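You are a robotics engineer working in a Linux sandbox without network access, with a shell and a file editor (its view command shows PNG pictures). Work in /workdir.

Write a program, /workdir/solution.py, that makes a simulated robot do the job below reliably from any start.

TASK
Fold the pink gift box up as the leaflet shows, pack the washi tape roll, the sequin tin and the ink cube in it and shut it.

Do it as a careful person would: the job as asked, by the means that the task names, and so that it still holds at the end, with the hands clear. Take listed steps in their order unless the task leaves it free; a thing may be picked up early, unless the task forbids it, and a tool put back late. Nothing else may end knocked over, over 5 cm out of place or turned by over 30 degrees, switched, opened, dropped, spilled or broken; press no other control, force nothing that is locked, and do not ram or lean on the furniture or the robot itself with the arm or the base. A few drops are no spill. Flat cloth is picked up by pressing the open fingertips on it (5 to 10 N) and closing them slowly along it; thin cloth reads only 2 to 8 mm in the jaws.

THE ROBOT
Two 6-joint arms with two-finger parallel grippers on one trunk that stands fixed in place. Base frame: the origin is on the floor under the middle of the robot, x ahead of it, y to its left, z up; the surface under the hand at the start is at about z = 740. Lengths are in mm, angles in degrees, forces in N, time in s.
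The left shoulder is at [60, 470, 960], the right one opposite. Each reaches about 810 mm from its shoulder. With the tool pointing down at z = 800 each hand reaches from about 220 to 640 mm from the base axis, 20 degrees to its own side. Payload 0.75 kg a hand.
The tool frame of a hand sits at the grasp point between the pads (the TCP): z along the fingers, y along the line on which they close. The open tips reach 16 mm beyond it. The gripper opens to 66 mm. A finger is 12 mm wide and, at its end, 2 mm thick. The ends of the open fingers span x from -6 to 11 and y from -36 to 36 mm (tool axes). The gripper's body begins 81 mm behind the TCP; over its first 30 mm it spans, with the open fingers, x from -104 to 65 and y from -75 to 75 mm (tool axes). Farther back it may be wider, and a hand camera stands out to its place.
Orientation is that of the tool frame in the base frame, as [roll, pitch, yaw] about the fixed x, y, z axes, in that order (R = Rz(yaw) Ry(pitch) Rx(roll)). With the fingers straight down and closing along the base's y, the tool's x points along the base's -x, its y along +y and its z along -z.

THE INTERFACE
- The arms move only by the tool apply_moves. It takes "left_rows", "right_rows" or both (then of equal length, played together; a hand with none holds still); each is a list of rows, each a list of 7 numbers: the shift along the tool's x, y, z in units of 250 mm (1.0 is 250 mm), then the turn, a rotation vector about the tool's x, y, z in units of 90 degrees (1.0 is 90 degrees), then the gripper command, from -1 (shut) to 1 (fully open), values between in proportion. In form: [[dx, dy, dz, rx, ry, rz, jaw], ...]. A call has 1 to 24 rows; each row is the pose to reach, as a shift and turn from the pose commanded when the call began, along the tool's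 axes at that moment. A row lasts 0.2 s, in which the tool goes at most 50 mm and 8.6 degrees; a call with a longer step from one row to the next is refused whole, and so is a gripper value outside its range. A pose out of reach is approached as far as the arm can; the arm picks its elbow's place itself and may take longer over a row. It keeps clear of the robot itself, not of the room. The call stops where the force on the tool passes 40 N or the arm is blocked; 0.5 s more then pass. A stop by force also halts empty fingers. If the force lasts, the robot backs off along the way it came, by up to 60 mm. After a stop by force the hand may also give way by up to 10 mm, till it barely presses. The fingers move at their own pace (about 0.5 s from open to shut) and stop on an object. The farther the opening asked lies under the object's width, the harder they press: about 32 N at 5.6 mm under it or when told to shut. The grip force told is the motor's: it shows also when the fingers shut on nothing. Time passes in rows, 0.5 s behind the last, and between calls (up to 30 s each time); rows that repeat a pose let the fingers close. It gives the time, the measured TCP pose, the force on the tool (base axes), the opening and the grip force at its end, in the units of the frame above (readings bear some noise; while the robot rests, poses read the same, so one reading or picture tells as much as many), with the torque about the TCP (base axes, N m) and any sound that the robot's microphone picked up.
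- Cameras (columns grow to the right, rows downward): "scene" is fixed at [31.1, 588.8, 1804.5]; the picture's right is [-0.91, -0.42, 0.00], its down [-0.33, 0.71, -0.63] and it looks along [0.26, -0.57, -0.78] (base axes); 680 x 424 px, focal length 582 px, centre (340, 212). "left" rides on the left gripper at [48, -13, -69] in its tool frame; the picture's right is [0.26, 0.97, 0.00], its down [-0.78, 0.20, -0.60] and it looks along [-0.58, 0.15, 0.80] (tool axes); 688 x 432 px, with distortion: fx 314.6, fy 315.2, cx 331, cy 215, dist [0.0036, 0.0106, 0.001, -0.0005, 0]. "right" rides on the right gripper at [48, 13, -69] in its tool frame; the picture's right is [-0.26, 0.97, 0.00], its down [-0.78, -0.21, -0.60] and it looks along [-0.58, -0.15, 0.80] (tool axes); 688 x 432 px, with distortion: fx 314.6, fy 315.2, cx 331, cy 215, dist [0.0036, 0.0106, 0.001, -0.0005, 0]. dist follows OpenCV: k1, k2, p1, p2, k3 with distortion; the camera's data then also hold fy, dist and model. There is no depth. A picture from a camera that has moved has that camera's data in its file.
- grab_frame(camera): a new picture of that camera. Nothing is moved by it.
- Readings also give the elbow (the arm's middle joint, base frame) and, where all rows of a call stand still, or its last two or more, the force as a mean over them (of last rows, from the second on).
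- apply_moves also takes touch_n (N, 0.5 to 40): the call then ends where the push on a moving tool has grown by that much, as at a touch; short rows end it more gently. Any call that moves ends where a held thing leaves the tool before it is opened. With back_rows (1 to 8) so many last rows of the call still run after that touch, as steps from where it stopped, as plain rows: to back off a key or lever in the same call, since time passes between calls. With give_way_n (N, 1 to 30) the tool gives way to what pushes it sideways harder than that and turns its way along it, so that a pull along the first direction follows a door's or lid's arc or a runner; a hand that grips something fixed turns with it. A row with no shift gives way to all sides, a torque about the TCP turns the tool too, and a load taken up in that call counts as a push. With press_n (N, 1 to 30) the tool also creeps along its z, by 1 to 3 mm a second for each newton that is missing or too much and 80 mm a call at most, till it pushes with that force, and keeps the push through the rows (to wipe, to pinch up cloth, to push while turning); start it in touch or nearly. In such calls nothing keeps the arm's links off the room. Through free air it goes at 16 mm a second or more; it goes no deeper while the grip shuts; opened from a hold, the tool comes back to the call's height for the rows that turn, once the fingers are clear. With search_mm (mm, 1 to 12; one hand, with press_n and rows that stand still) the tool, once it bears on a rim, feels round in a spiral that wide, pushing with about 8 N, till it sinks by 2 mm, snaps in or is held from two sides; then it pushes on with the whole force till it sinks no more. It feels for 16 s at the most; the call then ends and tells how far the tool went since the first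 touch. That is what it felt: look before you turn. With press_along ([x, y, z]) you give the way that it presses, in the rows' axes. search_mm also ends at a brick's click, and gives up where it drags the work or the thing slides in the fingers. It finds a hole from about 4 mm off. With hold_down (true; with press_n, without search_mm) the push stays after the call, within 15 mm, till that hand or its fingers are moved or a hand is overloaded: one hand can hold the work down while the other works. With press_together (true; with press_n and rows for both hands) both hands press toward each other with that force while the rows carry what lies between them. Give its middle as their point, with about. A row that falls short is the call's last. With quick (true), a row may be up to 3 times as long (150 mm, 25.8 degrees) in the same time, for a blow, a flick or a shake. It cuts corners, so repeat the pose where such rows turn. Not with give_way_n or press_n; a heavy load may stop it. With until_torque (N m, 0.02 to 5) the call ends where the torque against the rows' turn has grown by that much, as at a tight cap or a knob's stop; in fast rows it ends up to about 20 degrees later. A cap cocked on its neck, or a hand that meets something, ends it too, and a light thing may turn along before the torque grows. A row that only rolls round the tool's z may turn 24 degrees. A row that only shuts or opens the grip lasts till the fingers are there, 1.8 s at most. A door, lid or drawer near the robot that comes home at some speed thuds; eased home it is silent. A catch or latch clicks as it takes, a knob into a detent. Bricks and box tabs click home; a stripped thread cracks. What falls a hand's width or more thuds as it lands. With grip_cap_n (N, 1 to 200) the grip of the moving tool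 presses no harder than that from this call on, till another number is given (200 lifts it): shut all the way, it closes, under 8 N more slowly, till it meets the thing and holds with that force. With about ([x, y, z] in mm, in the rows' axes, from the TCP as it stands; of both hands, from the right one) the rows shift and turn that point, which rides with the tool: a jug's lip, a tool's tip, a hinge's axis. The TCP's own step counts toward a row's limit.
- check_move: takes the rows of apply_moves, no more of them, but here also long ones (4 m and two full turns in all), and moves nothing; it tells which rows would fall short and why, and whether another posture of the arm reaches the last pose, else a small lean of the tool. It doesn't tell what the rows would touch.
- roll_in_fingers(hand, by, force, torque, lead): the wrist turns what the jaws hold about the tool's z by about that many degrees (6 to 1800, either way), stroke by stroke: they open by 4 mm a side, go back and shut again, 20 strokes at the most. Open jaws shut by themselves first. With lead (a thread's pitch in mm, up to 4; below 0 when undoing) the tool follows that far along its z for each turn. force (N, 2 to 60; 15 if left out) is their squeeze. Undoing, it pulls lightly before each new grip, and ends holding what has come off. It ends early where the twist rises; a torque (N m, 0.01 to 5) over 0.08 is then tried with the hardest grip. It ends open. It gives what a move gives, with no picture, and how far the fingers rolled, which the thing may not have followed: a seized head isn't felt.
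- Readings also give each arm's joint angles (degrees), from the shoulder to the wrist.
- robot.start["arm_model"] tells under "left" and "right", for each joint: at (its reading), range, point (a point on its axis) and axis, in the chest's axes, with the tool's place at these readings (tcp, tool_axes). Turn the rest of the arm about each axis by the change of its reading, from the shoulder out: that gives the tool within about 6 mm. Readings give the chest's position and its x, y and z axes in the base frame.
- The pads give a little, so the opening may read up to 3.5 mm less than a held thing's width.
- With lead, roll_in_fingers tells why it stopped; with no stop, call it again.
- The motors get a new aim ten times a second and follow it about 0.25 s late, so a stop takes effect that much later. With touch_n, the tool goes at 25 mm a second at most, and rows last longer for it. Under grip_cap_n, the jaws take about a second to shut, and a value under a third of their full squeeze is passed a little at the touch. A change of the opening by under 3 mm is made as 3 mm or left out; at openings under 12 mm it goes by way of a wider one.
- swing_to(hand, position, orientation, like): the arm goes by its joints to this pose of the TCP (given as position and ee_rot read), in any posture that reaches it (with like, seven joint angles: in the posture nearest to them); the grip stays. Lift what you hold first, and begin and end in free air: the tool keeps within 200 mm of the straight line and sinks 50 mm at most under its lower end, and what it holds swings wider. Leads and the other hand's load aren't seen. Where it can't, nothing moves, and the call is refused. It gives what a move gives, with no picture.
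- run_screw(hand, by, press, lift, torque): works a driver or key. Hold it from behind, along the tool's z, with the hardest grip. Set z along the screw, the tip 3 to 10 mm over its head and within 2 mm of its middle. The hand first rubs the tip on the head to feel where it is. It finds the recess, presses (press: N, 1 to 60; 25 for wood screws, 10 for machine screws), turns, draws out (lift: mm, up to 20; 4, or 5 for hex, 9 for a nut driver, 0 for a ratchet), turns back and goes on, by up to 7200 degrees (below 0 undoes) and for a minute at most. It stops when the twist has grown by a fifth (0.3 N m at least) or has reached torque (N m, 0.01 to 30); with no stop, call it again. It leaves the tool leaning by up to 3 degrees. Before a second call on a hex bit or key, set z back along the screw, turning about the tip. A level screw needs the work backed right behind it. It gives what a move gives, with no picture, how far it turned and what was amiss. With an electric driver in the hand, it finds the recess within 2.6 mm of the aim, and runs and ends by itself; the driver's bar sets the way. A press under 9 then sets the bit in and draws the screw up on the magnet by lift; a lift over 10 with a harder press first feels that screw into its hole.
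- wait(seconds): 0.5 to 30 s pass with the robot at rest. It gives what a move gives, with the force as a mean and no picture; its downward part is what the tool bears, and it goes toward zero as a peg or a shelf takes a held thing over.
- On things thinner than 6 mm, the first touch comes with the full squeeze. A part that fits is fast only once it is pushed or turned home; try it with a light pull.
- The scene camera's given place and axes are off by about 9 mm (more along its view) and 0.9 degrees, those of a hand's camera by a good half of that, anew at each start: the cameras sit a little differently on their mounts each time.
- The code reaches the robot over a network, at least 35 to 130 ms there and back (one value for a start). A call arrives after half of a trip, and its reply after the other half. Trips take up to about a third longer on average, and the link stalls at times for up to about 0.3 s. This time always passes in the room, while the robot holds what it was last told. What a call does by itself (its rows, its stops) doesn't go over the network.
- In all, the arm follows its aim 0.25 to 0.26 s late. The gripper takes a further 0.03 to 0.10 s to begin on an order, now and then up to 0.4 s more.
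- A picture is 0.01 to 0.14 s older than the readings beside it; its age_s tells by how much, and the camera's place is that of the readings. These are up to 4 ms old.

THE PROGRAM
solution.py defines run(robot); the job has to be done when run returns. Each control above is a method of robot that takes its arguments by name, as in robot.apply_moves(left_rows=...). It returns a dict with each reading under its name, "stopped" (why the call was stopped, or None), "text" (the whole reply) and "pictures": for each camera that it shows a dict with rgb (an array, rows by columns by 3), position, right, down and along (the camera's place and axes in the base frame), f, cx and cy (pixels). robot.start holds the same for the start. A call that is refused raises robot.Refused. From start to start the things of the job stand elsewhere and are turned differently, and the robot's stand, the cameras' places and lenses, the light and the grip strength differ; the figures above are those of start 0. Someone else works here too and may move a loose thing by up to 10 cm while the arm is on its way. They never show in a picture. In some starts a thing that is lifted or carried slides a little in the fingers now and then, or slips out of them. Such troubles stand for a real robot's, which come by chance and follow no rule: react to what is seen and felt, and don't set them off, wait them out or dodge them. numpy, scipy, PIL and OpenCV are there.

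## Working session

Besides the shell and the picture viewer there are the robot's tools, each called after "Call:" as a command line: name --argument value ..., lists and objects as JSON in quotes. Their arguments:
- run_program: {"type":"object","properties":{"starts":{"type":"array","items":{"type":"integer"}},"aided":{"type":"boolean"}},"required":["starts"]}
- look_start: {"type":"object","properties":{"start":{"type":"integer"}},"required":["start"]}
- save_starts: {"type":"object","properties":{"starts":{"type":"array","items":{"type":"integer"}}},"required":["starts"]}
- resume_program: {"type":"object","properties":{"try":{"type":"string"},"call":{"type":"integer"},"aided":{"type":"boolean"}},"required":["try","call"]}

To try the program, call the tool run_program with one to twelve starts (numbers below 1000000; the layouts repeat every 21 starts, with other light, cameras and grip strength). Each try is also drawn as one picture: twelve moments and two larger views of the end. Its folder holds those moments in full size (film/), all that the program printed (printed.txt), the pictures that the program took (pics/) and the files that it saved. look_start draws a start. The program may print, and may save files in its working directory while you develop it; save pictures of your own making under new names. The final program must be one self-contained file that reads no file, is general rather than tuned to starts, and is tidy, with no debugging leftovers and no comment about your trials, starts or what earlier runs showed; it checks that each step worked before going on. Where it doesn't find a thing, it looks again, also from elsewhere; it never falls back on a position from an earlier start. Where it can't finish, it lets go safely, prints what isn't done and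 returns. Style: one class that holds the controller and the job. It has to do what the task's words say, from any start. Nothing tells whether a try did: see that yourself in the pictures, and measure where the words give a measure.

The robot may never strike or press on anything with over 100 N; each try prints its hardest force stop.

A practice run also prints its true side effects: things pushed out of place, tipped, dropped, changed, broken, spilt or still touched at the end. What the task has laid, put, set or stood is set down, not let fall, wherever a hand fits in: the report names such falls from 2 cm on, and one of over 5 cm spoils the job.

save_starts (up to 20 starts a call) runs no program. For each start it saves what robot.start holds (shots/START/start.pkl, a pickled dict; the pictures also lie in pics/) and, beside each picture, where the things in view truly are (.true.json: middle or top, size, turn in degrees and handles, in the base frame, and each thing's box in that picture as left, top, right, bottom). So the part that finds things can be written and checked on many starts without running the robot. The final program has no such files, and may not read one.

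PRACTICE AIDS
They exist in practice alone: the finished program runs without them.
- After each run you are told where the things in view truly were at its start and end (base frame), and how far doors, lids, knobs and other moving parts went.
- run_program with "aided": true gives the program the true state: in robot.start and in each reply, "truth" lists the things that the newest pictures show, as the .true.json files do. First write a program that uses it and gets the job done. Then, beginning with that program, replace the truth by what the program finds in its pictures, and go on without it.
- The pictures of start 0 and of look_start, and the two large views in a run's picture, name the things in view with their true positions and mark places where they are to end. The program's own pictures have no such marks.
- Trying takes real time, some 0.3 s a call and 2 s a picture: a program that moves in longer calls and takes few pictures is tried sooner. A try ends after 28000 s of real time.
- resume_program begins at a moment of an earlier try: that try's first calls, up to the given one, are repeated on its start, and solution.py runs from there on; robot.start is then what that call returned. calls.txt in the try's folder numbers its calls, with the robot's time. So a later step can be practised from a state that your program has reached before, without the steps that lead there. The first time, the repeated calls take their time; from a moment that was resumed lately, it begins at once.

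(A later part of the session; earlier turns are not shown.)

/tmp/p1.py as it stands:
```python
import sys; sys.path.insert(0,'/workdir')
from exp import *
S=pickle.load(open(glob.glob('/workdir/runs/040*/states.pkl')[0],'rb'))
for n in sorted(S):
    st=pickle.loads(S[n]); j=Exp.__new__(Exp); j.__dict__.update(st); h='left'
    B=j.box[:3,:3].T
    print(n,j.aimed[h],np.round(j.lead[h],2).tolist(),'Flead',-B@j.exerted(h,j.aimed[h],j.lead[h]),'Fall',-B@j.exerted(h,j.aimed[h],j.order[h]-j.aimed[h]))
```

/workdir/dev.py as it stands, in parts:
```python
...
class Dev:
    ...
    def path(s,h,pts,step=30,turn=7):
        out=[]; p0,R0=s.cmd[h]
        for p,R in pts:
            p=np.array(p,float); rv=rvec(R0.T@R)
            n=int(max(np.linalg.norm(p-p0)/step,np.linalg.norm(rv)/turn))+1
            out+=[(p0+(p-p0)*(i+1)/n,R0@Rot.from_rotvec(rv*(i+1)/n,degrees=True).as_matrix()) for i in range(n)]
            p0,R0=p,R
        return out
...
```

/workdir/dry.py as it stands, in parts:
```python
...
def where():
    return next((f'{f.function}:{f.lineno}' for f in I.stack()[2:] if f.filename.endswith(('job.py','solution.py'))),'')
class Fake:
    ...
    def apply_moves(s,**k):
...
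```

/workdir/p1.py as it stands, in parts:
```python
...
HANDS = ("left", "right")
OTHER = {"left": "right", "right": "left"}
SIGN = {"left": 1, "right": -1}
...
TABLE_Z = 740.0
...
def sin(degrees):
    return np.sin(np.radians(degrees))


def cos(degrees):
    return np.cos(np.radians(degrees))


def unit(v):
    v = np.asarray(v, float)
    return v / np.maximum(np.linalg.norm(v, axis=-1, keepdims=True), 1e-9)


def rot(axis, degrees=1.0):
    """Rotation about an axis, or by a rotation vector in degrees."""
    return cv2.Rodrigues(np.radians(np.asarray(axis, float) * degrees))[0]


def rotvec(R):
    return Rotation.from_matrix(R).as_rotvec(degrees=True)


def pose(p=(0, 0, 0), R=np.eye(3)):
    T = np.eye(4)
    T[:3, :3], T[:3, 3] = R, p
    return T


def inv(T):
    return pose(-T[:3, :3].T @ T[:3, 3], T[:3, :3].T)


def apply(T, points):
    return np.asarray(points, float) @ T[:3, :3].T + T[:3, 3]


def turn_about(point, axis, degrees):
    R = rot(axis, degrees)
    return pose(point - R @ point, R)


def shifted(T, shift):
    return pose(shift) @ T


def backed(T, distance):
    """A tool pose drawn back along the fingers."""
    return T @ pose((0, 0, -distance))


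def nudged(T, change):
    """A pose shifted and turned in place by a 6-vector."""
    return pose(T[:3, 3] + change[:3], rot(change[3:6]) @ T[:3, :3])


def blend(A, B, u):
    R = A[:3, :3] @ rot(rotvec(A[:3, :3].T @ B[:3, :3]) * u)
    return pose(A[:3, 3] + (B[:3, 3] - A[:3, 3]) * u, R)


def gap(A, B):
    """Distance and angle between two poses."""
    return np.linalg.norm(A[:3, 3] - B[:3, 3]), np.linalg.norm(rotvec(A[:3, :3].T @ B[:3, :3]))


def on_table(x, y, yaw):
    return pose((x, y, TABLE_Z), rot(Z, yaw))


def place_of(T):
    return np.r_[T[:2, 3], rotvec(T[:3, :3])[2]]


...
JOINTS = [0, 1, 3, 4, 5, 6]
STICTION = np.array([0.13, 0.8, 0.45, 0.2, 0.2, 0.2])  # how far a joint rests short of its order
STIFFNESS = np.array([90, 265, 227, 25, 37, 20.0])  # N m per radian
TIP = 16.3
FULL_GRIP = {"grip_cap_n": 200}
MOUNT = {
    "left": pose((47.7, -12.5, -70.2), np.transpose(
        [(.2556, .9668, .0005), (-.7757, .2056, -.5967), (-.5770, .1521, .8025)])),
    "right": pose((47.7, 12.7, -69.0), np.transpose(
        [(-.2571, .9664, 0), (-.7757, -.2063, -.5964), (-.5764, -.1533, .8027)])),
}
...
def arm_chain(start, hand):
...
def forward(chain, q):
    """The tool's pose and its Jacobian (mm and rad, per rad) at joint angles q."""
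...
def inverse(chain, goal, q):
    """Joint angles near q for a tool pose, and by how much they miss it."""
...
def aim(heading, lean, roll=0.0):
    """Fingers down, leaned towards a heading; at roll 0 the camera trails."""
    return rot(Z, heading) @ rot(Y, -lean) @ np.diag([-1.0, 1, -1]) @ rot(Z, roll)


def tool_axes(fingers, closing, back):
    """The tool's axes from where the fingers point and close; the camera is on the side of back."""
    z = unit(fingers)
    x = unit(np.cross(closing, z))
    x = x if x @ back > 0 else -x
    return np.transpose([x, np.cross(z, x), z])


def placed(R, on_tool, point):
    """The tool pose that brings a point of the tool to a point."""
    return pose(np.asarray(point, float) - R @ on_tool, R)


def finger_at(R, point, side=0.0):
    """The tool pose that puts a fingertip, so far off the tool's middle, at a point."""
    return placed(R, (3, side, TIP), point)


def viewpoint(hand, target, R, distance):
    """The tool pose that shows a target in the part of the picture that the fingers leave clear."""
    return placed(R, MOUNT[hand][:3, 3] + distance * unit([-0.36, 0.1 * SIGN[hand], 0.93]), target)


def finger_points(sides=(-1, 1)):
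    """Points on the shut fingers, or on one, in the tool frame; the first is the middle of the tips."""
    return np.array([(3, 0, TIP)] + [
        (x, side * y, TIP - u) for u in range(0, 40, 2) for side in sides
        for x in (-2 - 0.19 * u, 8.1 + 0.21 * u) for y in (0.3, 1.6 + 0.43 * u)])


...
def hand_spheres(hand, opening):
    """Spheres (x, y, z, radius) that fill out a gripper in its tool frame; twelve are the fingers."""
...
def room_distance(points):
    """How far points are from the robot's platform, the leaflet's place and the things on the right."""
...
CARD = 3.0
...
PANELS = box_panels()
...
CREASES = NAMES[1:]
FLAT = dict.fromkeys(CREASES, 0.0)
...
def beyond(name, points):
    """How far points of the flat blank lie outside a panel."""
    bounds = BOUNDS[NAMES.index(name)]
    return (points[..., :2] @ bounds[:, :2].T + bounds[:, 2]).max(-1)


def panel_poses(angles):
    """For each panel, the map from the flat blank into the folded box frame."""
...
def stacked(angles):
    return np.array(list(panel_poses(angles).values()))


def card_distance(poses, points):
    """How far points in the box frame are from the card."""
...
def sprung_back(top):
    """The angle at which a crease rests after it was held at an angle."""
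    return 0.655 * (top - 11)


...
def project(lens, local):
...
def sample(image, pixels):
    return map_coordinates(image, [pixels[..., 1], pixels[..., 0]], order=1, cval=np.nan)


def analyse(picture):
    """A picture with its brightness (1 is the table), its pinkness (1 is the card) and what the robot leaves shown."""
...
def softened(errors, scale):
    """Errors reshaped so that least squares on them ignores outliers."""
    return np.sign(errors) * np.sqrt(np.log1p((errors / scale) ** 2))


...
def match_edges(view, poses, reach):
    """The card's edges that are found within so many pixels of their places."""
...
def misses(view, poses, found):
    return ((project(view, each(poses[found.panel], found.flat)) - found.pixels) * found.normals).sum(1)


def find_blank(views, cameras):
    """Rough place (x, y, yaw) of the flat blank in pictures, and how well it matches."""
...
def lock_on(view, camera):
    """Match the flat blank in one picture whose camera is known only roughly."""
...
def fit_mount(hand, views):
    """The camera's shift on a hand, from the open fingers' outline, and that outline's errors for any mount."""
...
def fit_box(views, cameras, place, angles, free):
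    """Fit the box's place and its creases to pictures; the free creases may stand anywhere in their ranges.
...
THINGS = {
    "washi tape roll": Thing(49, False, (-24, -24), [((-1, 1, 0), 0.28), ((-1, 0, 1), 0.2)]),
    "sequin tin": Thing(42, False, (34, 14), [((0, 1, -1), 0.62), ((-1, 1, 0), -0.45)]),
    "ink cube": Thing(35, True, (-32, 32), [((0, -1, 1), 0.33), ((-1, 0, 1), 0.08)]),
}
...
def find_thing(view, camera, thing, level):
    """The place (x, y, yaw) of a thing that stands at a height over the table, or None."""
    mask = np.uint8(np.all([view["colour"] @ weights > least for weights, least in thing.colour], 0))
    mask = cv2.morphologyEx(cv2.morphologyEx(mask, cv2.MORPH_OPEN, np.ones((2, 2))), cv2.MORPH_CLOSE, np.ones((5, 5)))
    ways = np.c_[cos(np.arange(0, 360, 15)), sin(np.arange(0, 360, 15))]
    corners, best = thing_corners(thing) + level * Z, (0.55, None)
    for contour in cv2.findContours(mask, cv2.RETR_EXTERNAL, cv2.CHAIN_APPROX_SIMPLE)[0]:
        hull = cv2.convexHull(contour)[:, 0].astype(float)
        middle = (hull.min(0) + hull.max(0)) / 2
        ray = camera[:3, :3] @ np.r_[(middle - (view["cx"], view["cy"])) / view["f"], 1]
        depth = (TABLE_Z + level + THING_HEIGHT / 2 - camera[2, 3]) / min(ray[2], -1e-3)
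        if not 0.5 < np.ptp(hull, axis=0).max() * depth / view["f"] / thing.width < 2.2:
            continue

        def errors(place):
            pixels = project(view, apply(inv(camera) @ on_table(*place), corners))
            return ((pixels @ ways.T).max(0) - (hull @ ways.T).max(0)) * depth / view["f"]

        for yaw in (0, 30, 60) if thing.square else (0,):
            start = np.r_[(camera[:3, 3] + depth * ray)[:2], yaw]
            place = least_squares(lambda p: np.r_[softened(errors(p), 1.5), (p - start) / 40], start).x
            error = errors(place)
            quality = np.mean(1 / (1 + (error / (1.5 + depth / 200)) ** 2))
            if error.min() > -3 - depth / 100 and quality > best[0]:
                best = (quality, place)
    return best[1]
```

```bash
cd /workdir && sed -i 's/        if not 0.5 < np.ptp(hull, axis=0).max() \* depth \/ view\["f"\] \/ thing.width < 2.2:/        if depth > 520 or not 0.5 < np.ptp(hull, axis=0).max() * depth \/ view["f"] \/ thing.width < 2.2:/' p1.py && cat > p2.py <<'E'


# ---------------------------------------------------------------- the job

# Where the box stands (x, y, yaw) while each part of it is worked on.
FOR_WALLS, FOR_WINGS, FOR_FLAP, FOR_PACKING = (413, 50, 2), (420, 30, -24), (410, 10, 0), (395, 25, -12)
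RANGES = dict(side=(0, 110), ear=(-60, 120), front=(0, 100), rim=(0, 100), inner=(0, 100),
              back=(0, 95), lid=(-10, 100), wing=(-10, 120), flap=(-10, 120))
SIDES, WINGS = ("near side", "far side"), ("near wing", "far wing")
EARS = ("near front ear", "far front ear", "near back ear", "far back ear")
FRONT, LID = ("front", "rim", "inner"), ("back", "lid")


class Failed(Exception):
    """A step of the job that could not be done."""


class GiftBoxJob:
    """Drives the two soft arms, keeps track of the box and does the job step by step."""

    def __init__(self, robot):
        self.robot = robot
        self.chain = {hand: arm_chain(robot.start, hand) for hand in HANDS}
        self.offset = {hand: np.zeros(6) for hand in HANDS}
        self.mount = dict(MOUNT)
        self.jaw = {hand: robot.start[hand + "_opening"] for hand in HANDS}
        self.stiction = {hand: STICTION.copy() for hand in HANDS}
        self.lead = {hand: np.zeros(6) for hand in HANDS}
        self.load = {hand: np.zeros(6) for hand in HANDS}
        self.q, self.aimed, self.order = {}, {}, {}
        self.box, self.angles = None, dict(FLAT)
        self.handle = None  # the left tool in the box frame, while it holds the front wall
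        self.carrying = False
        self.eased = set()  # creases that have had their first bend
        self.packed = {}  # the things in the box, and where they stand in it
        self.tries, self.clicks = Counter(), 0
        self.read(robot.start)
        for hand in HANDS:
            self.anchor(hand)

    # ------------------------------------------------------------ the arms

    def read(self, reply):
        self.reply = reply
        self.clicks += reply.get("text", "").count("click")
        for hand in HANDS:
            R = Rotation.from_euler("xyz", reply[hand + "_ee_rot"], degrees=True).as_matrix()
            told = np.array(reply[hand + "_joint angles"])[JOINTS]
            q, miss = inverse(self.chain[hand], pose(reply[hand + "_position"], R), told)
            self.q[hand] = q if miss < 1 and np.abs(q - told).max() < 1 else told

    def wait(self, seconds):
        self.read(self.robot.wait(seconds=seconds))

    def opening(self, hand):
        return self.reply[hand + "_opening"]

    def anchor(self, hand):
        """Take the arm to be resting, with the load that is planned for it, where it is read."""
        self.aimed[hand] = self.q[hand].copy()
        self.order[hand] = self.q[hand] + self.lead[hand] + self.strain(hand, self.q[hand], self.load[hand])

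    def strain(self, hand, q, load):
        """How far the soft joints give under a force (N) and torque (N mm) at the tool."""
        return np.degrees(load @ forward(self.chain[hand], q)[1] / 1000 / STIFFNESS)

    def exerted(self, hand, q, strain):
        """The force at the tool for which the motors work when the joints give so far."""
        J = forward(self.chain[hand], q)[1] * [[1], [1], [1], [100], [100], [100]]
        return np.linalg.solve(J @ J.T + 100 * np.eye(6), J @ (np.radians(strain) * STIFFNESS * 1000))[:3]

    def tool(self, hand, q=None):
        q = self.q[hand] if q is None else q
        return forward(self.chain[hand], q + self.offset[hand])[0]

    def joints_for(self, hand, goal, near=None):
        near = self.aimed[hand] if near is None else near
        q, miss = inverse(self.chain[hand], goal, near + self.offset[hand])
        return q - self.offset[hand], miss

    def effort(self, hand, path):
        """How hard a path is to follow from the best posture for its start, and that posture."""
        q, _ = self.joints_for(hand, path[0], np.array([55, 30, 70, 0, 40, 0.0]))
        poses = [blend(a, b, u) for a, b in zip(path, path[1:])
                 for u in np.linspace(0, 1, int(gap(a, b)[1] / 12) + 2)[1:]]
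        body = hand_spheres(hand, 0)[12:]
        room = min((room_distance(apply(T, body[:, :3])) - body[:, 3]).min() for T in path)
        best = (np.inf, None)
        for flip in (0, 180, -180):
            for turn in (0, 360, -360):
                start = q * [1, 1, 1, 1, -1 if flip else 1, 1] + [0, 0, 0, flip, 0, turn - flip]
                if np.abs(start).max() > 200 or start[4] < 0:
                    continue
                start, miss = self.joints_for(hand, path[0], start)
                cost, last = 0.3 * np.abs(start - self.aimed[hand]).sum() + abs(start[3]), start
                elbow, wrist = start[2], start[4]
                for goal in poses:
                    if miss > 3:
                        break
                    following, miss = self.joints_for(hand, goal, last)
                    cost, last = cost + np.abs(following - last).sum(), following
                    elbow, wrist = min(elbow, last[2]), min(wrist, last[4])
                cost += 8 * max(50 - elbow, 0) + 15 * max(15 - wrist, 0) + 60 * max(8 - room, 0)
                if miss <= 3 and cost < best[0]:
                    best = (cost, start)
        return best

    def choose(self, hand, choices, path_for, penalty=lambda choice: 0):
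        """The choice whose path the arm follows most easily, and the posture to start in."""
        rated = [self.effort(hand, path_for(choice)) for choice in choices]
        best = np.argmin([cost + penalty(choice) for (cost, _), choice in zip(rated, choices)])
        if rated[best][1] is None:
            raise Failed(f"the {hand} hand cannot reach {path_for(choices[0])[0][:3, 3].round()}")
        return choices[best], rated[best][1]

    def posture(self, hand, *path):
        return self.choose(hand, [path], list)[1]

    def plan(self, hand, path, speed):
        """Rows along a path: joint angles, the lead against friction, the load and the opening."""
        q, lead, load, jaw = self.aimed[hand], self.lead[hand], self.load[hand], self.jaw[hand]
        steps = []
        for goal, force, opening, firm in (p if isinstance(p, Stop) else Stop(p) for p in path):
            force, opening = np.r_[force, np.zeros(6)][:6], jaw if opening is None else opening
            first, here, u, stride = q, self.tool(hand, q), 0.0, 1.0
            while u < 1:
                v = min(1.0, u + stride)
                following, miss = ((first + (goal - first) * v, 0) if goal.ndim == 1 else
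                                   self.joints_for(hand, blend(here, goal, v), q))
                distance, angle = gap(self.tool(hand, q), self.tool(hand, following))
                excess = max(distance / (0.2 * speed), angle / min(6.0, 0.08 * speed),
                             np.abs(following - q).max() / 10, abs(opening - jaw) * (v - u) / 16,
                             np.linalg.norm((force - load)[:3]) * (v - u) / 4)
                if excess > 1 and v - u > 0.004:
                    stride = (v - u) / min(excess * 1.05, 4)
                    continue
                if miss > 8 or max(distance / 40, angle / 7.5) > 1:
                    raise Failed(f"the {hand} hand cannot reach {goal[:3, 3].round()}")
                lead = np.clip(lead + 12 * (following - q), -self.stiction[hand], self.stiction[hand])
                q, u, now = following, v, load + (force - load) * v
                if firm:
                    push = -self.exerted(hand, q, lead + self.strain(hand, q, now))[2]
                    now[2] += push - np.clip(push, *firm)
                last = steps[-1][2] if steps else self.load[hand]
                for share in np.linspace(0, 1, int(abs(now[2] - last[2]) / 6) + 2)[1:]:
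                    steps.append((q, lead, last + (now - last) * share, jaw + (opening - jaw) * v))
                stride *= min(2, 0.95 / max(excess, 0.1))
            load, jaw = force, opening
        for i in range(len(steps) - 2, -1, -1):  # the gripper leaves out changes under 3 mm
            if abs(steps[i][3] - steps[i + 1][3]) < 3.2:
                steps[i] = (*steps[i][:3], steps[i + 1][3])
        return steps

    def rows(self, hand, steps):
        """The rows of one call; the arm is then taken to aim at their end."""
        base, rows = inv(forward(self.chain[hand], self.order[hand])[0]), []
        for q, lead, load, jaw in steps:
            self.aimed[hand], self.lead[hand], self.load[hand], self.jaw[hand] = q, lead, load, jaw
            self.order[hand] = q + lead + self.strain(hand, q, load)
            step = base @ forward(self.chain[hand], self.order[hand])[0]
            rows.append([*step[:3, 3] / 250, *rotvec(step[:3, :3]) / 90,
                         min(jaw / 33 - 1, 1.0) if jaw >= 6 else -1.0])
        return rows

    def move(self, speed=140, jaw=None, free=True, rest=1, options=None, **paths):
        """Take one or both hands along their paths; fails where something stops them."""
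        self.jaw.update(jaw or {})
        plans = {hand: self.plan(hand, path, speed) for hand, path in paths.items()}
        count, first, slips, stopped = max(map(len, plans.values())) + rest, 0, 0, None
        while first < count and not stopped:
            rows = {hand + "_rows": self.rows(hand, (plan + plan[-1:] * count)[first:min(count, first + 24)])
                    for hand, plan in plans.items()}
            try:
                self.read(self.robot.apply_moves(**rows, **(options or {})))
                stopped = self.reply["stopped"] or ("out of reach" in self.reply["text"] and "out of reach")
            except self.robot.Refused as refusal:
                stopped = str(refusal)
            slipped = re.search(r"row (\d+).*left the tool", stopped or "")
            if slipped and not self.carrying and slips < 4:
                first, slips, stopped = first + max(int(slipped[1]) - 2, 0), slips + 1, None
                self.order.update({hand: self.q[hand].copy() for hand in plans})
            else:
                first += 24
        for hand in plans:
            if stopped:
                self.lead[hand], self.load[hand] = np.zeros(6), np.zeros(6)
            if stopped or (free and not self.load[hand].any()):
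                self.anchor(hand)
        if stopped:
            raise Failed(stopped)

    def settle(self, hand, goal, within):
        """Bring a hand accurately to a pose, aiming past it where the joints stick."""
        past, last = np.zeros(3), None
        for _ in range(5):
            distance, angle = gap(self.tool(hand), goal)
            if distance < within and angle < 1:
                break
            error = (goal - self.tool(hand))[:3, 3]
            if last is not None:
                stuck = (error * last > 0) & (np.abs(error) > 0.6 * np.abs(last))
                past = np.where(stuck, np.clip(past + error, -5, 5), 0)
            last, before = error, self.lead[hand]
            self.anchor(hand)
            self.move(speed=60, free=False, **{hand: [Stop(shifted(goal, past), self.load[hand])]})
            if not self.load[hand].any():
                turned = np.abs(self.lead[hand] - before) > 1.4 * self.stiction[hand]
                overshoot = (self.q[hand] - self.aimed[hand]) * np.sign(self.lead[hand]) * turned
                self.stiction[hand] = np.clip(self.stiction[hand] - 0.35 * overshoot, 0.3 * STICTION, 1.5 * STICTION)
                self.lead[hand] = np.clip(self.lead[hand], -self.stiction[hand], self.stiction[hand])
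                self.anchor(hand)

    def spheres(self, hand, q, opening):
        """Spheres that fill out a hand and its forearm, as their middles and radii."""
        model, T, chain = hand_spheres(hand, opening), self.tool(hand, q), self.chain[hand]
        elbow = chain["points"][2]
        for i in (1, 0):
            elbow = apply(turn_about(chain["points"][i], chain["axes"][i], q[i] - chain["at"][i]), elbow)
        if self.carrying and hand == "right":
            model = np.vstack([model, (3, 0, 12, 27)])
        forearm = np.linspace(apply(T, (0, 0, -200)), elbow, 6)[1:]
        return np.vstack([apply(T, model[:, :3]), forearm]), np.r_[model[:, 3], np.full(5, 38)]

    def clearances(self, hand, postures, opening):
        """A hand's least distances, in any of the postures, from the card, the room and the other hand."""
        other = OTHER[hand]
        theirs, sizes = self.spheres(other, self.aimed[other], self.jaw[other])
        points, radii = map(np.concatenate, zip(*(self.spheres(hand, q, opening) for q in postures)))
        card = card_distance(panel_poses(self.angles), apply(inv(self.box), points))
        room = np.minimum(room_distance(points), points[:, 2] - TABLE_Z)
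        apart = (np.linalg.norm(points[:, None] - theirs, axis=2) - sizes).min(1)
        return np.array([(distance - radii).min() for distance in (card, room, apart)])

    def route(self, hand, goal, opening):
        """Postures that lead to one, clear of everything: directly, or raised at either end."""
        def raised(q, lift):
            T = self.tool(hand, q)
            inward = unit((self.chain[hand]["points"][1] - T[:3, 3]) * (1, 1, 0))
            return self.joints_for(hand, shifted(T, lift * Z + inward * max(lift - 60, 0)), q)[0]

        start, best = self.aimed[hand], (-np.inf, None)
        needed = np.minimum(self.clearances(hand, [start, goal], opening) - 3, (22, 15, 25))
        for lifts in ((0, 0), (50, 0), (0, 50), (50, 50), (110, 50), (50, 110), (110, 110), (170, 110), (170, 170)):
            way = [start, raised(start, lifts[0]), raised(goal, lifts[1]), goal]
            postures = [q for a, b in zip(way, way[1:]) for q in np.linspace(a, b, int(np.abs(b - a).max() / 5) + 2)]
            spare = (self.clearances(hand, postures, opening) - needed).min()
            if spare > best[0]:
                best = (spare, [q for q, lift in zip(way[1:3], lifts) if lift] + [goal])
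            if spare >= 0:
                break
        return best[1]

    def swing(self, hand, posture, opening, *then):
        """Take a hand through free air to a posture, and on along a path."""
        way = self.route(hand, posture, max(opening, self.opening(hand)))
        self.move(speed=175, options=FULL_GRIP, **{hand: [Stop(q, jaw=opening) for q in way]})
        if then:
            self.move(**{hand: list(then)})

    def shut_on(self, hand, T, rest=4):
        self.move(rest=rest, options=FULL_GRIP, **{hand: [Stop(T, jaw=0)]})

    def withdraw(self, hand, distance=75):
        T = self.tool(hand)
        self.move(**{hand: [T, backed(T, distance)]})

    def park(self, hand):
        s = SIGN[hand]
        self.swing(hand, self.posture(hand, pose((330, s * 290, 980), aim(-s * 40, 15))), 66)

    def back_off(self):
        """After a mishap: ease off, loosen the fingers and draw the hands away from the work."""
        self.handle, self.carrying = None, False
        for hand in reversed(HANDS):
            T, opening = self.tool(hand), min(self.opening(hand) + 14, 66)
            if self.box is None or T[2, 3] > TABLE_Z + 200:
                continue
            for way in ([backed(T, 60), shifted(backed(T, 60), 30 * Z)], [shifted(T, 60 * Z)]):
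                try:
                    self.move(speed=80, options=FULL_GRIP, **{hand: [T, Stop(T, jaw=opening)] + way})
                    break
                except Failed:
                    T = self.tool(hand)

    # ------------------------------------------------------------ seeing

    def look(self, hand):
        view = analyse(self.robot.grab_frame(camera=hand)["pictures"][hand])
        return dict(view, hand=hand, q=self.q[hand], opening=self.opening(hand))

    def camera(self, view):
        if "hand" in view:
            return self.tool(view["hand"], view["q"]) @ self.mount[view["hand"]]
        return pose(view["position"], np.transpose([view["right"], view["down"], view["along"]]))

    def look_at(self, hand, target, heading, lean, distance, roll=0.0):
        """Take a picture of a point, from as near to the wanted place as the arm gets."""
        goal = viewpoint(hand, target, aim(heading, lean, roll), distance)
        shoulder = self.chain[hand]["points"][1]
        for _ in range(20):
            wrist = apply(goal, (0, 0, -200)) - shoulder
            if 300 < np.linalg.norm(wrist) < 570:
                break
            goal = shifted(goal, 10 * unit(wrist * (1, 1, 0)) * np.sign(400 - np.linalg.norm(wrist)))
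        self.swing(hand, self.posture(hand, goal), 66)
        return self.look(hand)

    def survey(self):
        """Find the flat blank and calibrate both arms on pictures of it."""
        views = [analyse(picture) for picture in self.robot.start["pictures"].values()]
        for _ in range(4):
            place, match = find_blank(views, [self.camera(view) for view in views])
            self.box, views = on_table(*place) if match > 0.2 else on_table(*FOR_WALLS), []
            for hand in HANDS:
                s = SIGN[hand]
                self.park(OTHER[hand])
                for heading, lean, distance, roll, y in ((50, 12, 290, 0, -30), (55, 25, 270, 70, -20),
                                                         (55, 25, 270, -70, -20), (80, 35, 220, 0, -20),
                                                         (25, 20, 200, 20, 0)):
                    target = apply(self.box, (0, y - 45 * (s < 0), 0))
                    views.append(self.look_at(hand, target, -s * heading, lean, distance, s * roll))
            if self.calibrate(views):
                return
        raise Failed("the flat box was not found")

    def calibrate(self, views):
        """Fit joint offsets, camera mounts and the blank's place to pictures; true if they all agree."""
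        def adopt(x):
            for hand, part in zip(HANDS, x[:24].reshape(2, 12)):
                self.offset[hand], self.mount[hand] = part[:6], nudged(MOUNT[hand], part[6:])
            self.box = on_table(*x[24:])

        def poses(view):
            return inv(self.camera(view)) @ self.box @ flat

        def errors(x):
            adopt(x)
            return np.concatenate(
                [softened(misses(view, poses(view), f), scale) / 2 for view, f in zip(views, found)]
                + [softened(fingers[hand](self.mount[hand]), 0.5) for hand in HANDS] + [x[:24] / spread])

        flat, fingers, x = stacked(FLAT), {}, np.zeros(27)
        spread = np.tile([0.7, 0.7, 0.7, 2.5, 2.5, 2.5, 5, 5, 5, 0.5, 0.5, 0.5], 2)
        for k, hand in enumerate(HANDS):
            x[12 * k + 6:12 * k + 9], fingers[hand] = fit_mount(hand, [v for v in views if v["hand"] == hand])
        adopt(x)
        x[24:] = find_blank(views, [self.camera(view) for view in views])[0]
        found = [lock_on(view, self.camera(view)) for view in views]
        for scale in (8, 2, 0.7, 0.7):
            x = least_squares(errors, x, max_nfev=8).x
            adopt(x)
            if scale < 1:
                found = [match_edges(view, poses(view), 4) for view in views]
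        return all(np.sum(np.abs(misses(view, poses(view), f)) < 2) > 0.5 * f.sought + 10
                   for view, f in zip(views, found))

    def box_view(self, hand, heading, distance=290):
        """A picture of the box from the hand's own side."""
        s, raised = SIGN[hand], self.angles["back"] + self.angles["lid"]
        if raised < 15:
            target = (0, 25 * s, 10)
        else:
            target = (0, -100, 30) if raised < 60 and hand == "right" else (0, 0, 30)
        if raised >= 60:
            heading, distance = heading + 10, distance + 50
        return self.look_at(hand, apply(self.box, target), place_of(self.box)[2] - s * heading, 18, distance)

    def fit(self, views, creases=()):
        """Fit the box to pictures; true if it matches them, and only then is the fit kept."""
        free = {name: RANGES[name.split()[-1]] for name in creases}
        place, angles, share = fit_box(views, [self.camera(v) for v in views], place_of(self.box), self.angles, free)
        if share > 0.6:
            self.box = on_table(*place)
            self.angles = {name: float(np.clip(angles[name], *RANGES[name.split()[-1]])) for name in CREASES}
            if self.handle is not None:
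                self.handle = inv(self.box) @ self.tool("left")
        return share > 0.6

    def observe(self, creases=()):
        """Find the box's place and its creases anew; the named ones may have gone anywhere."""
        hands = ("right", "right") if self.handle is not None else ("left", "right")
        hands = sorted(hands, key=lambda hand: self.tool(hand)[2, 3])
        for headings, distance in (((65, 100), 290), ((95, 60), 350), ((50, 110), 320)):
            views = [self.box_view(hand, heading, distance) for hand, heading in zip(hands, headings)]
            if self.fit(views, creases):
                return
            creases = CREASES
        raise Failed("the box was not found again")

    def glance(self, hand):
        """Check the box's place with a hand that is still looking at it; fails if the box was moved."""
        before = self.box
        if not self.fit([self.look(hand)]) or gap(before, self.box)[0] > 12:
            raise Failed("the box has moved")

    # ------------------------------------------------------------ places on the card

    def panel(self, name, angles=None):
        return self.box @ panel_poses({**self.angles, **(angles or {})})[name]

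    def crease(self, name, along, angles=None):
        """A frame on a crease: x along it, y to the panel as it lay flat, z the way it folds."""
        parent, point, axis, _ = PANELS[name]
        return self.panel(parent, angles) @ pose(
            np.r_[point, CARD / 2] + along * np.abs(axis), np.transpose([axis, np.cross(Z, axis), Z]))

    def holding(self, C, angle, reach, slant, back, off=0.0):
        """The tool pose that holds a panel from its edge, the tips so far from the crease."""
        along = np.sign(C[:3, 0] @ back) * X
        R = tool_axes(-Y * cos(slant) - along * sin(slant), Z, along)
        return C @ pose(R=rot(X, angle)) @ finger_at(R, (0, reach + 5 * abs(sin(slant)), off))

    def touching(self, name, angles, R, spot, clear=0.0, sides=(-1, 1)):
        """The tool pose at which the shut fingers, their tips over a spot of a panel, touch its outside."""
        P = self.panel(name, angles)
        finger = finger_points(sides) @ (P[:3, :3].T @ R).T
        finger += np.r_[spot, 0] - finger[0]
        depth = finger[beyond(name, finger) <= 0, 2].max()
        return finger_at(R, apply(P, np.r_[spot, -depth - clear]))

    def on_floor(self, hand, y, lean):
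        """The tool, in the box frame, with its shut fingers on the floor or the flat lid."""
        return finger_at(aim(-SIGN[hand] * 82, lean, SIGN[hand] * 90), (0, y, 3.5))

    def pin(self, hand, y, push=20):
        """Pin the floor to the table, and let the other hand check that the box is still in place."""
        T = self.box @ self.on_floor(hand, y, 30)
        self.swing(hand, self.posture(hand, backed(T, 75), T), 0, backed(T, 8))
        self.settle(hand, backed(T, 8), 2)
        self.move(speed=50, **{hand: [T, Stop(T, -push * Z)]})
        self.glance(OTHER[hand])

    def bring(self):
        """Drag the box to where its walls are folded, with one hand on its floor and one on its lid."""
        start, goal = self.box, on_table(*FOR_WALLS)
        holds = {"left": self.on_floor("left", 0, 20), "right": self.on_floor("right", -190, 20)}
        for hand, T in holds.items():
            self.swing(hand, self.posture(hand, backed(start @ T, 80), start @ T, goal @ T), 0)
        self.move(**{hand: [backed(start @ T, 8)] for hand, T in holds.items()})
        self.move(speed=40, rest=2, **{hand: [Stop(start @ T, -9 * Z)] for hand, T in holds.items()})
        holds = {hand: pose(apply(inv(start), self.tool(hand)[:3, 3]), T[:3, :3]) for hand, T in holds.items()}
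        for _ in range(4):
            ways = {hand: (goal @ T - self.tool(hand))[:3, 3] * (1, 1, 0) for hand, T in holds.items()}
            if max(map(np.linalg.norm, ways.values())) < 2.5:
                break
            self.move(speed=40, rest=2, **{hand: [Stop(blend(start, goal, u) @ T, 5 * unit(ways[hand]) - 9 * Z)
                                                  for u in np.linspace(0, 1, 5)] for hand, T in holds.items()})
            self.box = start = goal
        ends = {hand: self.tool(hand) for hand in HANDS}
        self.move(speed=80, **{hand: [Stop(T, -9 * Z), T, backed(T, 80)] for hand, T in ends.items()})

    # ------------------------------------------------------------ sides, ears and front wall

    def pinch_up(self, name):
        """Raise a side or the inner wall off the table between a fingertip behind its crease and one on its edge.

        The first pinch only eases the crease, so that the next one takes the edge higher up the finger.
        """
        if name == "rim":
            along, width, behind, lean, back, first = 0, 49.5, 5, 0, X, 36
        else:
            along, width, behind, lean, back, first = 35, 45, 7, 20, Y, 20
        start = min(self.angles[name] + (self.angles["inner"] if name == "rim" else 0), 15)
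        tilt, squeeze = (58 - start, 12) if name in self.eased else (first, 8)
        C = self.crease(name, along)
        back, heel, wide = C[:3, :3].T @ self.box[:3, :3] @ back, np.array([0, -behind, CARD / 2]), width + behind

        def at(angle, out=0.0, height=0.0):
            span = rot(X, angle) @ (0, width, -CARD / 2) - heel
            slant = np.interp(angle, (30, 56), (lean, min(lean, 6)))
            R = tool_axes(np.cross(unit(span), X) * cos(slant) - np.sign(back[0]) * X * sin(slant), span, back)
            finger = (8 if lean else 3, -np.sign(R[:, 1] @ span) * np.linalg.norm(span) / 2, TIP)
            return C @ placed(R, finger, heel + (0, out, height + width * max(-sin(angle), 0)))

        def pressed(angle, push, out=0.0):
            T, force = at(angle, out), -push * C[:3, 2]
            bearing = heel + np.interp(angle, (-3, 0, 3), (wide, 0.35 * wide, 0)) * Y
            twist = np.cross(apply(C, bearing) - T[:3, 3], force) + np.clip(angle, 0, 20) * 6 * C[:3, 0]
            return Stop(T, np.r_[force, twist], firm=(push + 6, push + 12) if push > 10 else None)

        self.swing("left", self.posture("left", at(-1, 2, 60), at(0), at(tilt)), wide + 4, at(-1, 2, 7))
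        self.settle("left", at(-1, 2, 4), 0.8)
        self.glance("right")
        self.move(speed=25, left=[pressed(-1, 3, 2), pressed(0, 15, 2)])
        self.move(jaw={"left": 0}, rest=2, options={"grip_cap_n": squeeze}, left=[pressed(0, 15, 0.5)])
        C = shifted(C, (self.tool("left") - at(0))[:3, 3] * (1, 1, 0))
        for angles in np.array_split(np.linspace(1.5, tilt, int(tilt / 1.8)), int(tilt / 16)):
            self.move(speed=80, left=[pressed(a, 15, np.interp(a, (0, 30, 55), (0, 1, -2))) for a in angles])
            if self.opening("left") < width - 10:
                raise Failed("the edge slipped from the fingers")
        self.wait(4)
        self.eased.add(name)
        rest = max(0.62 * (start + tilt - 11) - start, 0)
        self.angles[name] += rest
        self.move(speed=90, left=[pressed(a, 10) for a in np.linspace(tilt, rest + 4, 4)])
        self.move(speed=90, left=[Stop(at(rest, 0, 2), jaw=wide + 12), at(max(rest - 8, 0), 0, 65)])

    def stand_side(self, name, width=45, top=120):
        """Take a half-raised side between the fingers and turn it past upright."""
        C, start = self.crease(name, 42), self.angles[name]
        steep = np.clip(start + 25, 68, 90)
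        depth = min((width * sin(start) - 3) / sin(steep), width - 21)
        wide = min(depth * np.tan(np.radians(steep - start)) + 22, 60)

        def around(slant, angle, opening, out=0.0, clear=0.0):
            turn = steep - angle
            return Stop(self.holding(C, steep, width * cos(turn) - depth + out, slant, Y,
                                     opening / 2 - width * sin(turn) - CARD / 2 - clear), jaw=opening)

        def held(slant, angle, out=0.0):
            return self.holding(C, angle, width - depth + out, slant, Y)

        slant, posture = self.choose(
            "left", range(-16, 41, 8), penalty=lambda slant: 3 * abs(slant - 8),
            path_for=lambda s: [around(s, start, wide, depth + 12, 9).pose, held(s, steep), held(s, top)])
        self.swing("left", posture, wide, around(slant, start, wide, 0, 9))
        way = [around(slant, a, depth * np.tan(np.radians(steep - a)) + CARD) for a in np.linspace(start, steep, 4)]
        self.move(speed=50, rest=3, left=way[:-1] + [way[-1]._replace(jaw=0)])
        self.move(speed=110, rest=8, left=[Stop(held(slant, a), -2 * Z) for a in np.linspace(steep, top, 6)])
        self.angles[name] = 0.6 * (top - 11)
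        self.move(speed=110, left=[held(slant, a) for a in np.linspace(top, 76, 5)]
                  + [Stop(held(slant, 76), jaw=30), held(slant, 76, depth + 30)])

    def press_side(self, name, top):
        """Push a standing side nearly down to the floor, from where it springs back upright."""
        self.pin("right", -30)
        start, R = self.angles[name], self.box[:3, :3] @ aim(-82, 30, 90)
        spot = (118 * np.sign(PANELS[name][1][0]), 35)

        def at(angle, clear=0.0):
            push = 7 * np.clip((angle - start) / (top - start), 0, 1) * self.panel(name, {name: angle})[:3, 2]
            return Stop(self.touching(name, {name: angle}, R, spot, clear), push)

        first = at(start, 9).pose
        self.swing("left", self.posture("left", shifted(first, 45 * Z), first, at(top).pose), 0, first)
        self.settle("left", first, 2)
        for part in np.array_split(np.linspace(start, top, 12), 3):
            self.move(speed=60, left=[at(a) for a in part])
        self.settle("left", at(top).pose, 1)
        self.wait(6)
        rest = sprung_back(top) - 5
        self.angles.update({name: rest, **{ear: -36 for ear in EARS if PANELS[ear][0] == name}})
        self.move(speed=80, left=[at(a) for a in np.linspace(top, rest + 5, 6)]
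                  + [at(rest + 5, 10).pose, shifted(at(rest + 5, 10).pose, 45 * Z)])
        self.withdraw("right")

    def fold_ear(self, name, top):
        """Sweep an ear in with one finger and squeeze it towards its wall with the other."""
        sx, sy = np.sign(PANELS[name][3][0])
        hand = "left" if sy > 0 else "right"
        self.pin(OTHER[hand], 15 * sy)
        spot, start, wall = (sx * 92, sy * 107), self.angles[name], PANELS[name][0]

        def at(bearing, angle, force=0.0, clear=0.0):
            R = self.box[:3, :3] @ aim(np.degrees(np.arctan2(-sy * sin(bearing), -sx * cos(bearing))), 52)
            side = np.sign(R[:, 1] @ self.box[:3, 0]) * sx
            outward, opening = side * R[:, 1], np.interp(angle, (0, 50), (14, 48))
            if angle > 100:
                finger = apply(self.touching(name, {name: angle}, R, spot, 0, [-side]), finger_points([0]))
                for opening in np.arange(12, 60, 0.25):
                    other = apply(inv(self.panel(wall)), finger + opening * outward)
                    if not ((beyond(wall, other) <= 1.5) & (other[:, 2] > 0)).any():
                        break
                opening += np.interp(angle, (90, 115, 157), (5, 1, -1.5))
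            push = force * self.panel(name, {name: angle})[:3, 2]
            push -= np.interp(angle, (105, 125), (0, 1)) * (push @ outward) * outward
            T = self.touching(name, {name: angle}, R, spot, clear, [-side])
            return Stop(shifted(T, outward * opening / 2), push, opening)

        def path_for(bearing):
            first = at(bearing, start, 0, 8).pose
            return [shifted(first, 65 * Z), first] + [at(bearing, a).pose for a in (20, 65, top) if a > start]

        bearing, posture = self.choose(hand, (90, 80, 100, 110), path_for, lambda bearing: 4 * abs(bearing - 90))
        first = at(bearing, start, 0, 8)
        self.swing(hand, posture, first.jaw, first)
        self.settle(hand, first.pose, 2)
        for part in (np.linspace(start, 50, 8), np.linspace(60, 110, 6), np.linspace(118, top, 5)):
            if part[-1] > start:
                self.move(speed=60, **{hand: [at(bearing, a, 1 + a / 50) for a in part if a >= start]})
        self.settle(hand, at(bearing, top).pose, 1.5)
        self.wait(5)
        self.angles[name] = sprung_back(top)
        way = [at(bearing, a, f) for a, f in zip(np.linspace(top, 75, 6), np.linspace(3.5, 0, 6))]
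        self.move(speed=80, **{hand: way + [shifted(way[-1].pose, 60 * Z)]})
        self.withdraw(OTHER[hand])

    def across_front(self, lean):
        return self.box[:3, :3] @ tool_axes(-Z * cos(lean) - Y * sin(lean), Y * cos(lean) - Z * sin(lean), -X)

    def roll_front(self):
        """Raise the front wall and roll the inner wall down over the ears."""
        self.pin("right", -40, 18)
        front, start, B = self.angles["front"], self.angles["rim"] + self.angles["inner"], self.box[:3, :3]

        def shape(front, roll):
            rim = min(roll - min(10, roll - start), 90)
            return {"front": front, "rim": rim, "inner": roll - rim}

        def pushing(front, roll, reach, lean, opening, force, clear=0.0):
            angles, R = shape(front, max(roll, start)), self.across_front(lean)
            T = self.touching("inner", angles, R, (0, 123.3 + reach), clear)
            T = shifted(T, Z * max(0, TABLE_Z + 2 - apply(T, finger_points())[:, 2].min()))
            outward = R[:, 1] * np.sign(R[:, 1] @ B[:, 1])
            return Stop(shifted(T, outward * opening / 2), force * self.panel("inner", angles)[:3, 2], opening)

        def astride(roll, reach, force, spare):
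            R = self.across_front(0)
            tip = apply(self.panel("inner", shape(90, roll)), (0, 123.3 + reach, 0))
            opening = 73 + spare - apply(inv(self.box), tip)[1]
            return Stop(finger_at(R, tip, -np.sign(R[:, 1] @ B[:, 1]) * opening / 2),
                        B @ (0, spare / 3, -force), opening)

        if front < 10:
            first = pushing(0, start, 30, 52, 0, 0, 3).pose
            outside, front = shifted(first, B @ (0, 25, 4)), 0
        else:
            outside = first = pushing(front, start, 28, np.interp(front, (30, 60, 90), (52, 42, 18)), 0, 0, 10).pose
        rising = [pushing(*p) for p in (
            (0, start, 28, 52, 0, 0.5), (15, start + 12, 26, 52, 0, 1), (30, start + 18, 26, 52, 0, 1.2),
            (45, start + 22, 27, 48, 14, 1.5), (60, min(start, 30) + 28, 28, 42, 36, 2), (78, 62, 30, 30, 52, 2.5),
            (90, 80, 30, 18, 56, 3), (90, 105, 30, 6, 54, 4)) if p[0] >= min(front, 90)]
        down = [astride(*p) for p in ((122, 30, 4, 6), (138, 29, 4, 2), (152, 28, 3, 0))]
        self.swing("left", self.posture("left", shifted(outside, 50 * Z), first, rising[-1].pose, down[-1].pose),
                   0, outside)
        self.settle("left", outside, 1.5)
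        self.move(speed=70, left=rising + down)
        self.load["left"], self.clicks = np.zeros(6), 0
        self.anchor("left")
        self.seat_tabs()

    def on_front(self, y, z):
        return finger_at(self.across_front(0), apply(self.box, (0, y, z)))

    def press_front_home(self):
        """Go astride the standing front wall once more and seat its tabs."""
        self.pin("right", -40, 18)
        self.swing("left", self.posture("left", self.on_front(60, 90), self.on_front(60, 14)), 40,
                   self.on_front(60, 58))
        self.settle("left", self.on_front(60, 58), 1.5)
        self.seat_tabs()

    def seat_tabs(self):
        """Squeeze the inner wall against the front wall and push its tabs down into their slots."""
        at, B, pin = self.on_front, self.box[:3, :3], self.tool("right")
        self.move(speed=50, left=[Stop(at(60, 20), jaw=31), at(60, 14)])
        self.settle("left", at(60, 12), 1.5)
        self.move(speed=50, rest=6, options={"grip_cap_n": 25}, left=[Stop(at(62, 12), jaw=26), Stop(at(66, 12), jaw=0)])
        for push in (6, 12, 18):
            if self.opening("left") < 10.5:
                break
            self.move(speed=50, rest=3, left=[Stop(at(67, 12), B @ (0, push, 0))],
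                      right=[Stop(pin, B @ (0, -0.7 * push, -22))])
        self.angles.update(front=90, rim=92, inner=87)
        self.move(speed=50, rest=6, options={"grip_cap_n": 10}, left=[Stop(at(68, 11), B @ (0, 4, -22))])
        self.move(speed=50, left=[at(68, 8)], right=[Stop(pin, -18 * Z)])
        self.move(speed=80, options=FULL_GRIP, left=[Stop(at(66, 12), jaw=24), at(66, 58)])
        self.move(speed=80, left=[Stop(at(66, 56), jaw=0)])
        self.settle("left", at(66, 54), 1.5)
        self.move(speed=50, rest=3, left=[at(66, 50), Stop(at(66, 49), -10 * Z)])
        self.move(left=[at(66, 50), at(66, 90)])
        self.withdraw("right")

    # ------------------------------------------------------------ back wall, wings and flap

    def take_front(self):
        """Take the box by its double front wall with the left hand."""
        T = self.box @ finger_at(tool_axes(X * sin(38) - Z * cos(38), Y, -X), (0, 68, 20))
        above = shifted(T, 34 * Z)
        self.swing("left", self.posture("left", shifted(T, 80 * Z), T), 32, above)
        self.settle("left", above, 1.5)
        self.move(speed=70, left=[T])
        self.settle("left", T, 1.5)
        self.shut_on("left", T)
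        if not 4 < self.opening("left") < 14:
            raise Failed("the front wall was missed")
        self.handle = inv(self.box) @ self.tool("left")

    def let_go_of_front(self):
        T = self.box @ self.handle
        self.handle = None
        self.move(speed=90, left=[T, Stop(T, jaw=26), shifted(T, 70 * Z)])

    def slide_to(self, place):
        """Slide the box by its front wall to a place and hold it down there."""
        if self.handle is None:
            self.take_front()
        goal = on_table(*place)
        self.move(speed=60, left=[blend(self.box, goal, u) @ self.handle for u in np.linspace(0, 1, 5)])
        self.box = goal
        self.settle("left", goal @ self.handle, 1.5)
        self.move(left=[Stop(goal @ self.handle, -12 * Z)])
        if self.opening("left") < 4:
            raise Failed("the front wall slipped from the fingers")

    def raise_back(self):
        """Tip the box till its lid can be taken, set it down again and lift the back wall upright."""
        goal, shares = on_table(410, 0, 0), np.linspace(0, 1, 16)

        def tipped(angle):
            return self.box @ turn_about(np.array([0, 73, 0.0]), X, -angle)

        def held(slant, box, back, lid, flap, out=0.0):
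            C = self.crease("flap", -10, {"back": back, "lid": lid})
            return backed(box @ inv(self.box) @ self.holding(C, flap, 13, slant, -X), out)

        slant, posture = self.choose("right", range(0, 41, 10), lambda s: [
            held(s, tipped(15), -3, 0, 17, 60), held(s, tipped(15), -3, 0, 17), held(s, goal, 91, 22, -13)])
        first = held(slant, tipped(15), -3, 0, 17)
        self.move(speed=60, left=[tipped(15 * u) @ self.handle for u in shares[::5]])
        self.swing("right", posture, 50, first)
        self.settle("right", first, 2)
        self.shut_on("right", first, 3)
        self.move(left=[tipped(15 - 15 * u) @ self.handle for u in shares],
                  right=[held(slant, tipped(15 - 15 * u), 28 * u - 3, 10 * u, 17 - 14 * u) for u in shares])
        places = [blend(self.box, goal, u) for u in shares]
        self.move(left=[Stop(box @ self.handle, -4 * Z) for box in places],
                  right=[held(slant, box, 25 + 45 * u, 10 + 4 * u, 3 - 8 * u) for box, u in zip(places, shares)])
        self.box = goal
        self.angles.update(back=44, lid=8)
        self.slide_to(place_of(goal))
        self.move(speed=110, right=[held(slant, goal, 70 + 21 * u, 14 + 8 * u, -5 - 8 * u) for u in shares[::5]])
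        self.wait(5)
        self.move(speed=110, right=[held(slant, goal, 91 - 43 * u, 22 - 16 * u, 13 * u - 13) for u in shares[::3]]
                  + [Stop(held(slant, goal, 48, 6, 0), jaw=40), held(slant, goal, 48, 6, 0, 55)])

    def turn_leaf(self, name, along, reach, back, slants, top, give=0):
        """Take a wing or the flap of the raised lid and turn it in, while the lid's creases give way so far."""
        start, rest = self.angles[name], sprung_back(top)

        def held(slant, angle, out=0.0):
            share = np.clip((angle - rest) / (top - rest), 0, 1)
            C = self.crease(name, along, {crease: self.angles[crease] - give * share for crease in LID})
            return backed(self.holding(C, angle, reach, slant, back), out)

        slant, posture = self.choose("right", slants, lambda s: [held(s, start, 55)] + [
            held(s, a) for a in np.linspace(start, top, 6)])
        self.swing("right", posture, 30, held(slant, start))
        self.settle("right", held(slant, start), 1.5)
        self.shut_on("right", held(slant, start), 3)
        for part in np.array_split(np.linspace(start, top, 16), 2):
            self.move(speed=110, right=[held(slant, a) for a in part])
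        self.wait(5)
        self.angles[name] = rest
        self.move(speed=110, right=[held(slant, a) for a in np.linspace(top, rest, 6)]
                  + [Stop(held(slant, rest), jaw=22), held(slant, rest, 60)])

    def overbend_wing(self, name, top, width=37):
        """Hold a standing wing between its edge and its crease and turn it so far that it springs back upright."""
        C, start, rest = self.crease(name, -205), self.angles[name], sprung_back(top)

        def held(angle, out=0.0):
            return backed(self.holding(C, angle - 95, -11, 68, -Y, width / 2 - 1), out)

        self.swing("right", self.posture("right", held(start, 55), held(start), held(top)), width + 22, held(start))
        self.settle("right", held(start), 1.5)
        self.move(rest=5, options={"grip_cap_n": 14}, right=[Stop(held(start), jaw=0)])
        for part in np.array_split(np.linspace(start, top, 12), 3):
            if self.opening("right") < width - 12:
                raise Failed("the wing slipped from the fingers")
            self.move(speed=90, right=[held(a) for a in part])
        self.wait(5)
        self.angles[name] = rest
        self.move(speed=90, right=[held(a) for a in np.linspace(top, rest, 5)])
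        self.move(right=[Stop(held(rest), jaw=width + 22), held(rest, 55)], jaw={"right": width})

    # ------------------------------------------------------------ packing

    def spot_thing(self, view, name):
        """Where a picture shows a thing standing: its place, and whether that is in the box."""
        for level in (CARD, 0.0):
            place = find_thing(view, self.camera(view), THINGS[name], level)
            if place is not None:
                x, y, _ = apply(inv(self.box), np.r_[place[:2], TABLE_Z])
                if (abs(x) < 78 and abs(y) < 68) == (level > 0):
                    return place, level > 0
        return None, False

    def search(self, name):
        """Look over the table, and then into the box, for a thing; gives its place and the picture."""
        for x, y, distance in ((430, -320, 330), (570, -310, 280), (320, -310, 280), (330, -170, 300),
                               (520, -170, 300), (400, -430, 300), (*self.box[:2, 3], 260), (540, 0, 300)):
            target = np.array([x, y, TABLE_Z + 10])
            view = self.look_at("right", target, np.degrees(np.arctan2(y + 470, x - 60)) + 10, 12, distance)
            place, _ = self.spot_thing(view, name)
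            if place is not None:
                return place, view
        raise Failed(f"the {name} was not found")

    def crowding(self, view, place, heading):
        """The share of the open fingers' landing places that a picture shows to be taken."""
        spots = [(x, side * y, 10) for x in (-8, 0, 8) for y in (30, 37, 44) for side in (-1, 1)]
        pixels = project(view, apply(inv(self.camera(view)) @ on_table(*place[:2], heading), spots))
        return np.mean((sample(np.ptp(view["colour"], axis=2), pixels) > 0.25) * (sample(view["shown"], pixels) > 0.5))

    def free_spot(self, name):
        """The thing's own spot on the floor, or the nearest one that leaves room for it and the fingers."""
        thing = THINGS[name]
        spots = np.array([thing.spot] + [(x, y) for x in range(-34, 35, 4) for y in range(-24, 33, 4)], float)
        room = np.full(len(spots), 4.0)
        for other, there in self.packed.items():
            for x, radius in ((0, thing.width / 2), (thing.width / 2 + 8, 8), (-thing.width / 2 - 8, 8)):
                apart = np.linalg.norm(spots + (x, 0) - there, axis=1) - radius - THINGS[other].width / 2
                room = np.minimum(room, apart)
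        return spots[np.argmax(room - 0.01 * np.linalg.norm(spots - thing.spot, axis=1))]

    def pack(self, name):
        """Take a thing from the table and set it down on the box's floor."""
        thing, spot = THINGS[name], self.free_spot(name)
        place, view = self.search(name)

        def grasp(heading, lean):
            return finger_at(aim(heading, lean), apply(on_table(*place[:2], heading), (2, 0, 6)))

        def laid(lean):
            return self.box @ finger_at(aim(90, lean), np.r_[spot, CARD + 6] + 2 * Y)

        def path_for(way):
            T, L = grasp(*way), laid(way[1])
            return [backed(T, 55), T, shifted(T, 150 * Z), shifted(L, 120 * Z), L]

        natural = np.degrees(np.arctan2(place[1] + 470, place[0] - 60)) + 15
        turns = (place[2] - natural) % 90 - np.array([0, 90]) if thing.square else np.arange(-40, 61, 20)
        (heading, lean), posture = self.choose(
            "right", [(natural + turn, lean) for turn in turns for lean in (12, 20, 28, 36)], path_for,
            lambda way: 12 * way[1] + 2 * abs(way[0] - natural) + 1500 * self.crowding(view, place, way[0]))
        self.swing("right", posture, 66)
        near, inside = self.spot_thing(self.look("right"), name)
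        if near is None or np.linalg.norm((near - place)[:2]) > 20:
            raise Failed(f"the {name} has moved")
        heading += (near[2] - place[2] + 45) % 90 - 45 if thing.square else 0
        place = near
        T, L = shifted(grasp(heading, lean), CARD * inside * Z), laid(lean)
        self.move(right=[shifted(T, 26 * Z)])
        self.settle("right", shifted(T, 26 * Z), 1.5)
        self.move(speed=60, right=[T])
        self.settle("right", T, 1.5)
        self.shut_on("right", T)
        if abs(self.opening("right") + 2 - thing.width) > 7:
            raise Failed(f"the {name} was missed")
        self.carrying = True
        self.move(right=[shifted(T, 45 * Z)])
        self.swing("right", self.posture("right", shifted(L, 60 * Z), L), 0)
        self.settle("right", shifted(L, 55 * Z), 1.5)
        if self.opening("right") < thing.width - 12:
            raise Failed(f"the {name} slipped from the fingers")
        self.move(speed=50, right=[shifted(L, 4 * Z), Stop(shifted(L, -Z), -3 * Z)])
        self.carrying, wide = False, self.opening("right") + 11
        self.move(speed=70, right=[Stop(L, jaw=wide - 8), Stop(L, jaw=wide), L, shifted(L, 70 * Z)])

    def take_stock(self):
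        """Look into the box for the things that stand in it."""
        views = [self.look_at("right", apply(self.box, (0, 0, 10)), place_of(self.box)[2] + heading, 0, 250)
                 for heading in (70,)]
        for name in THINGS:
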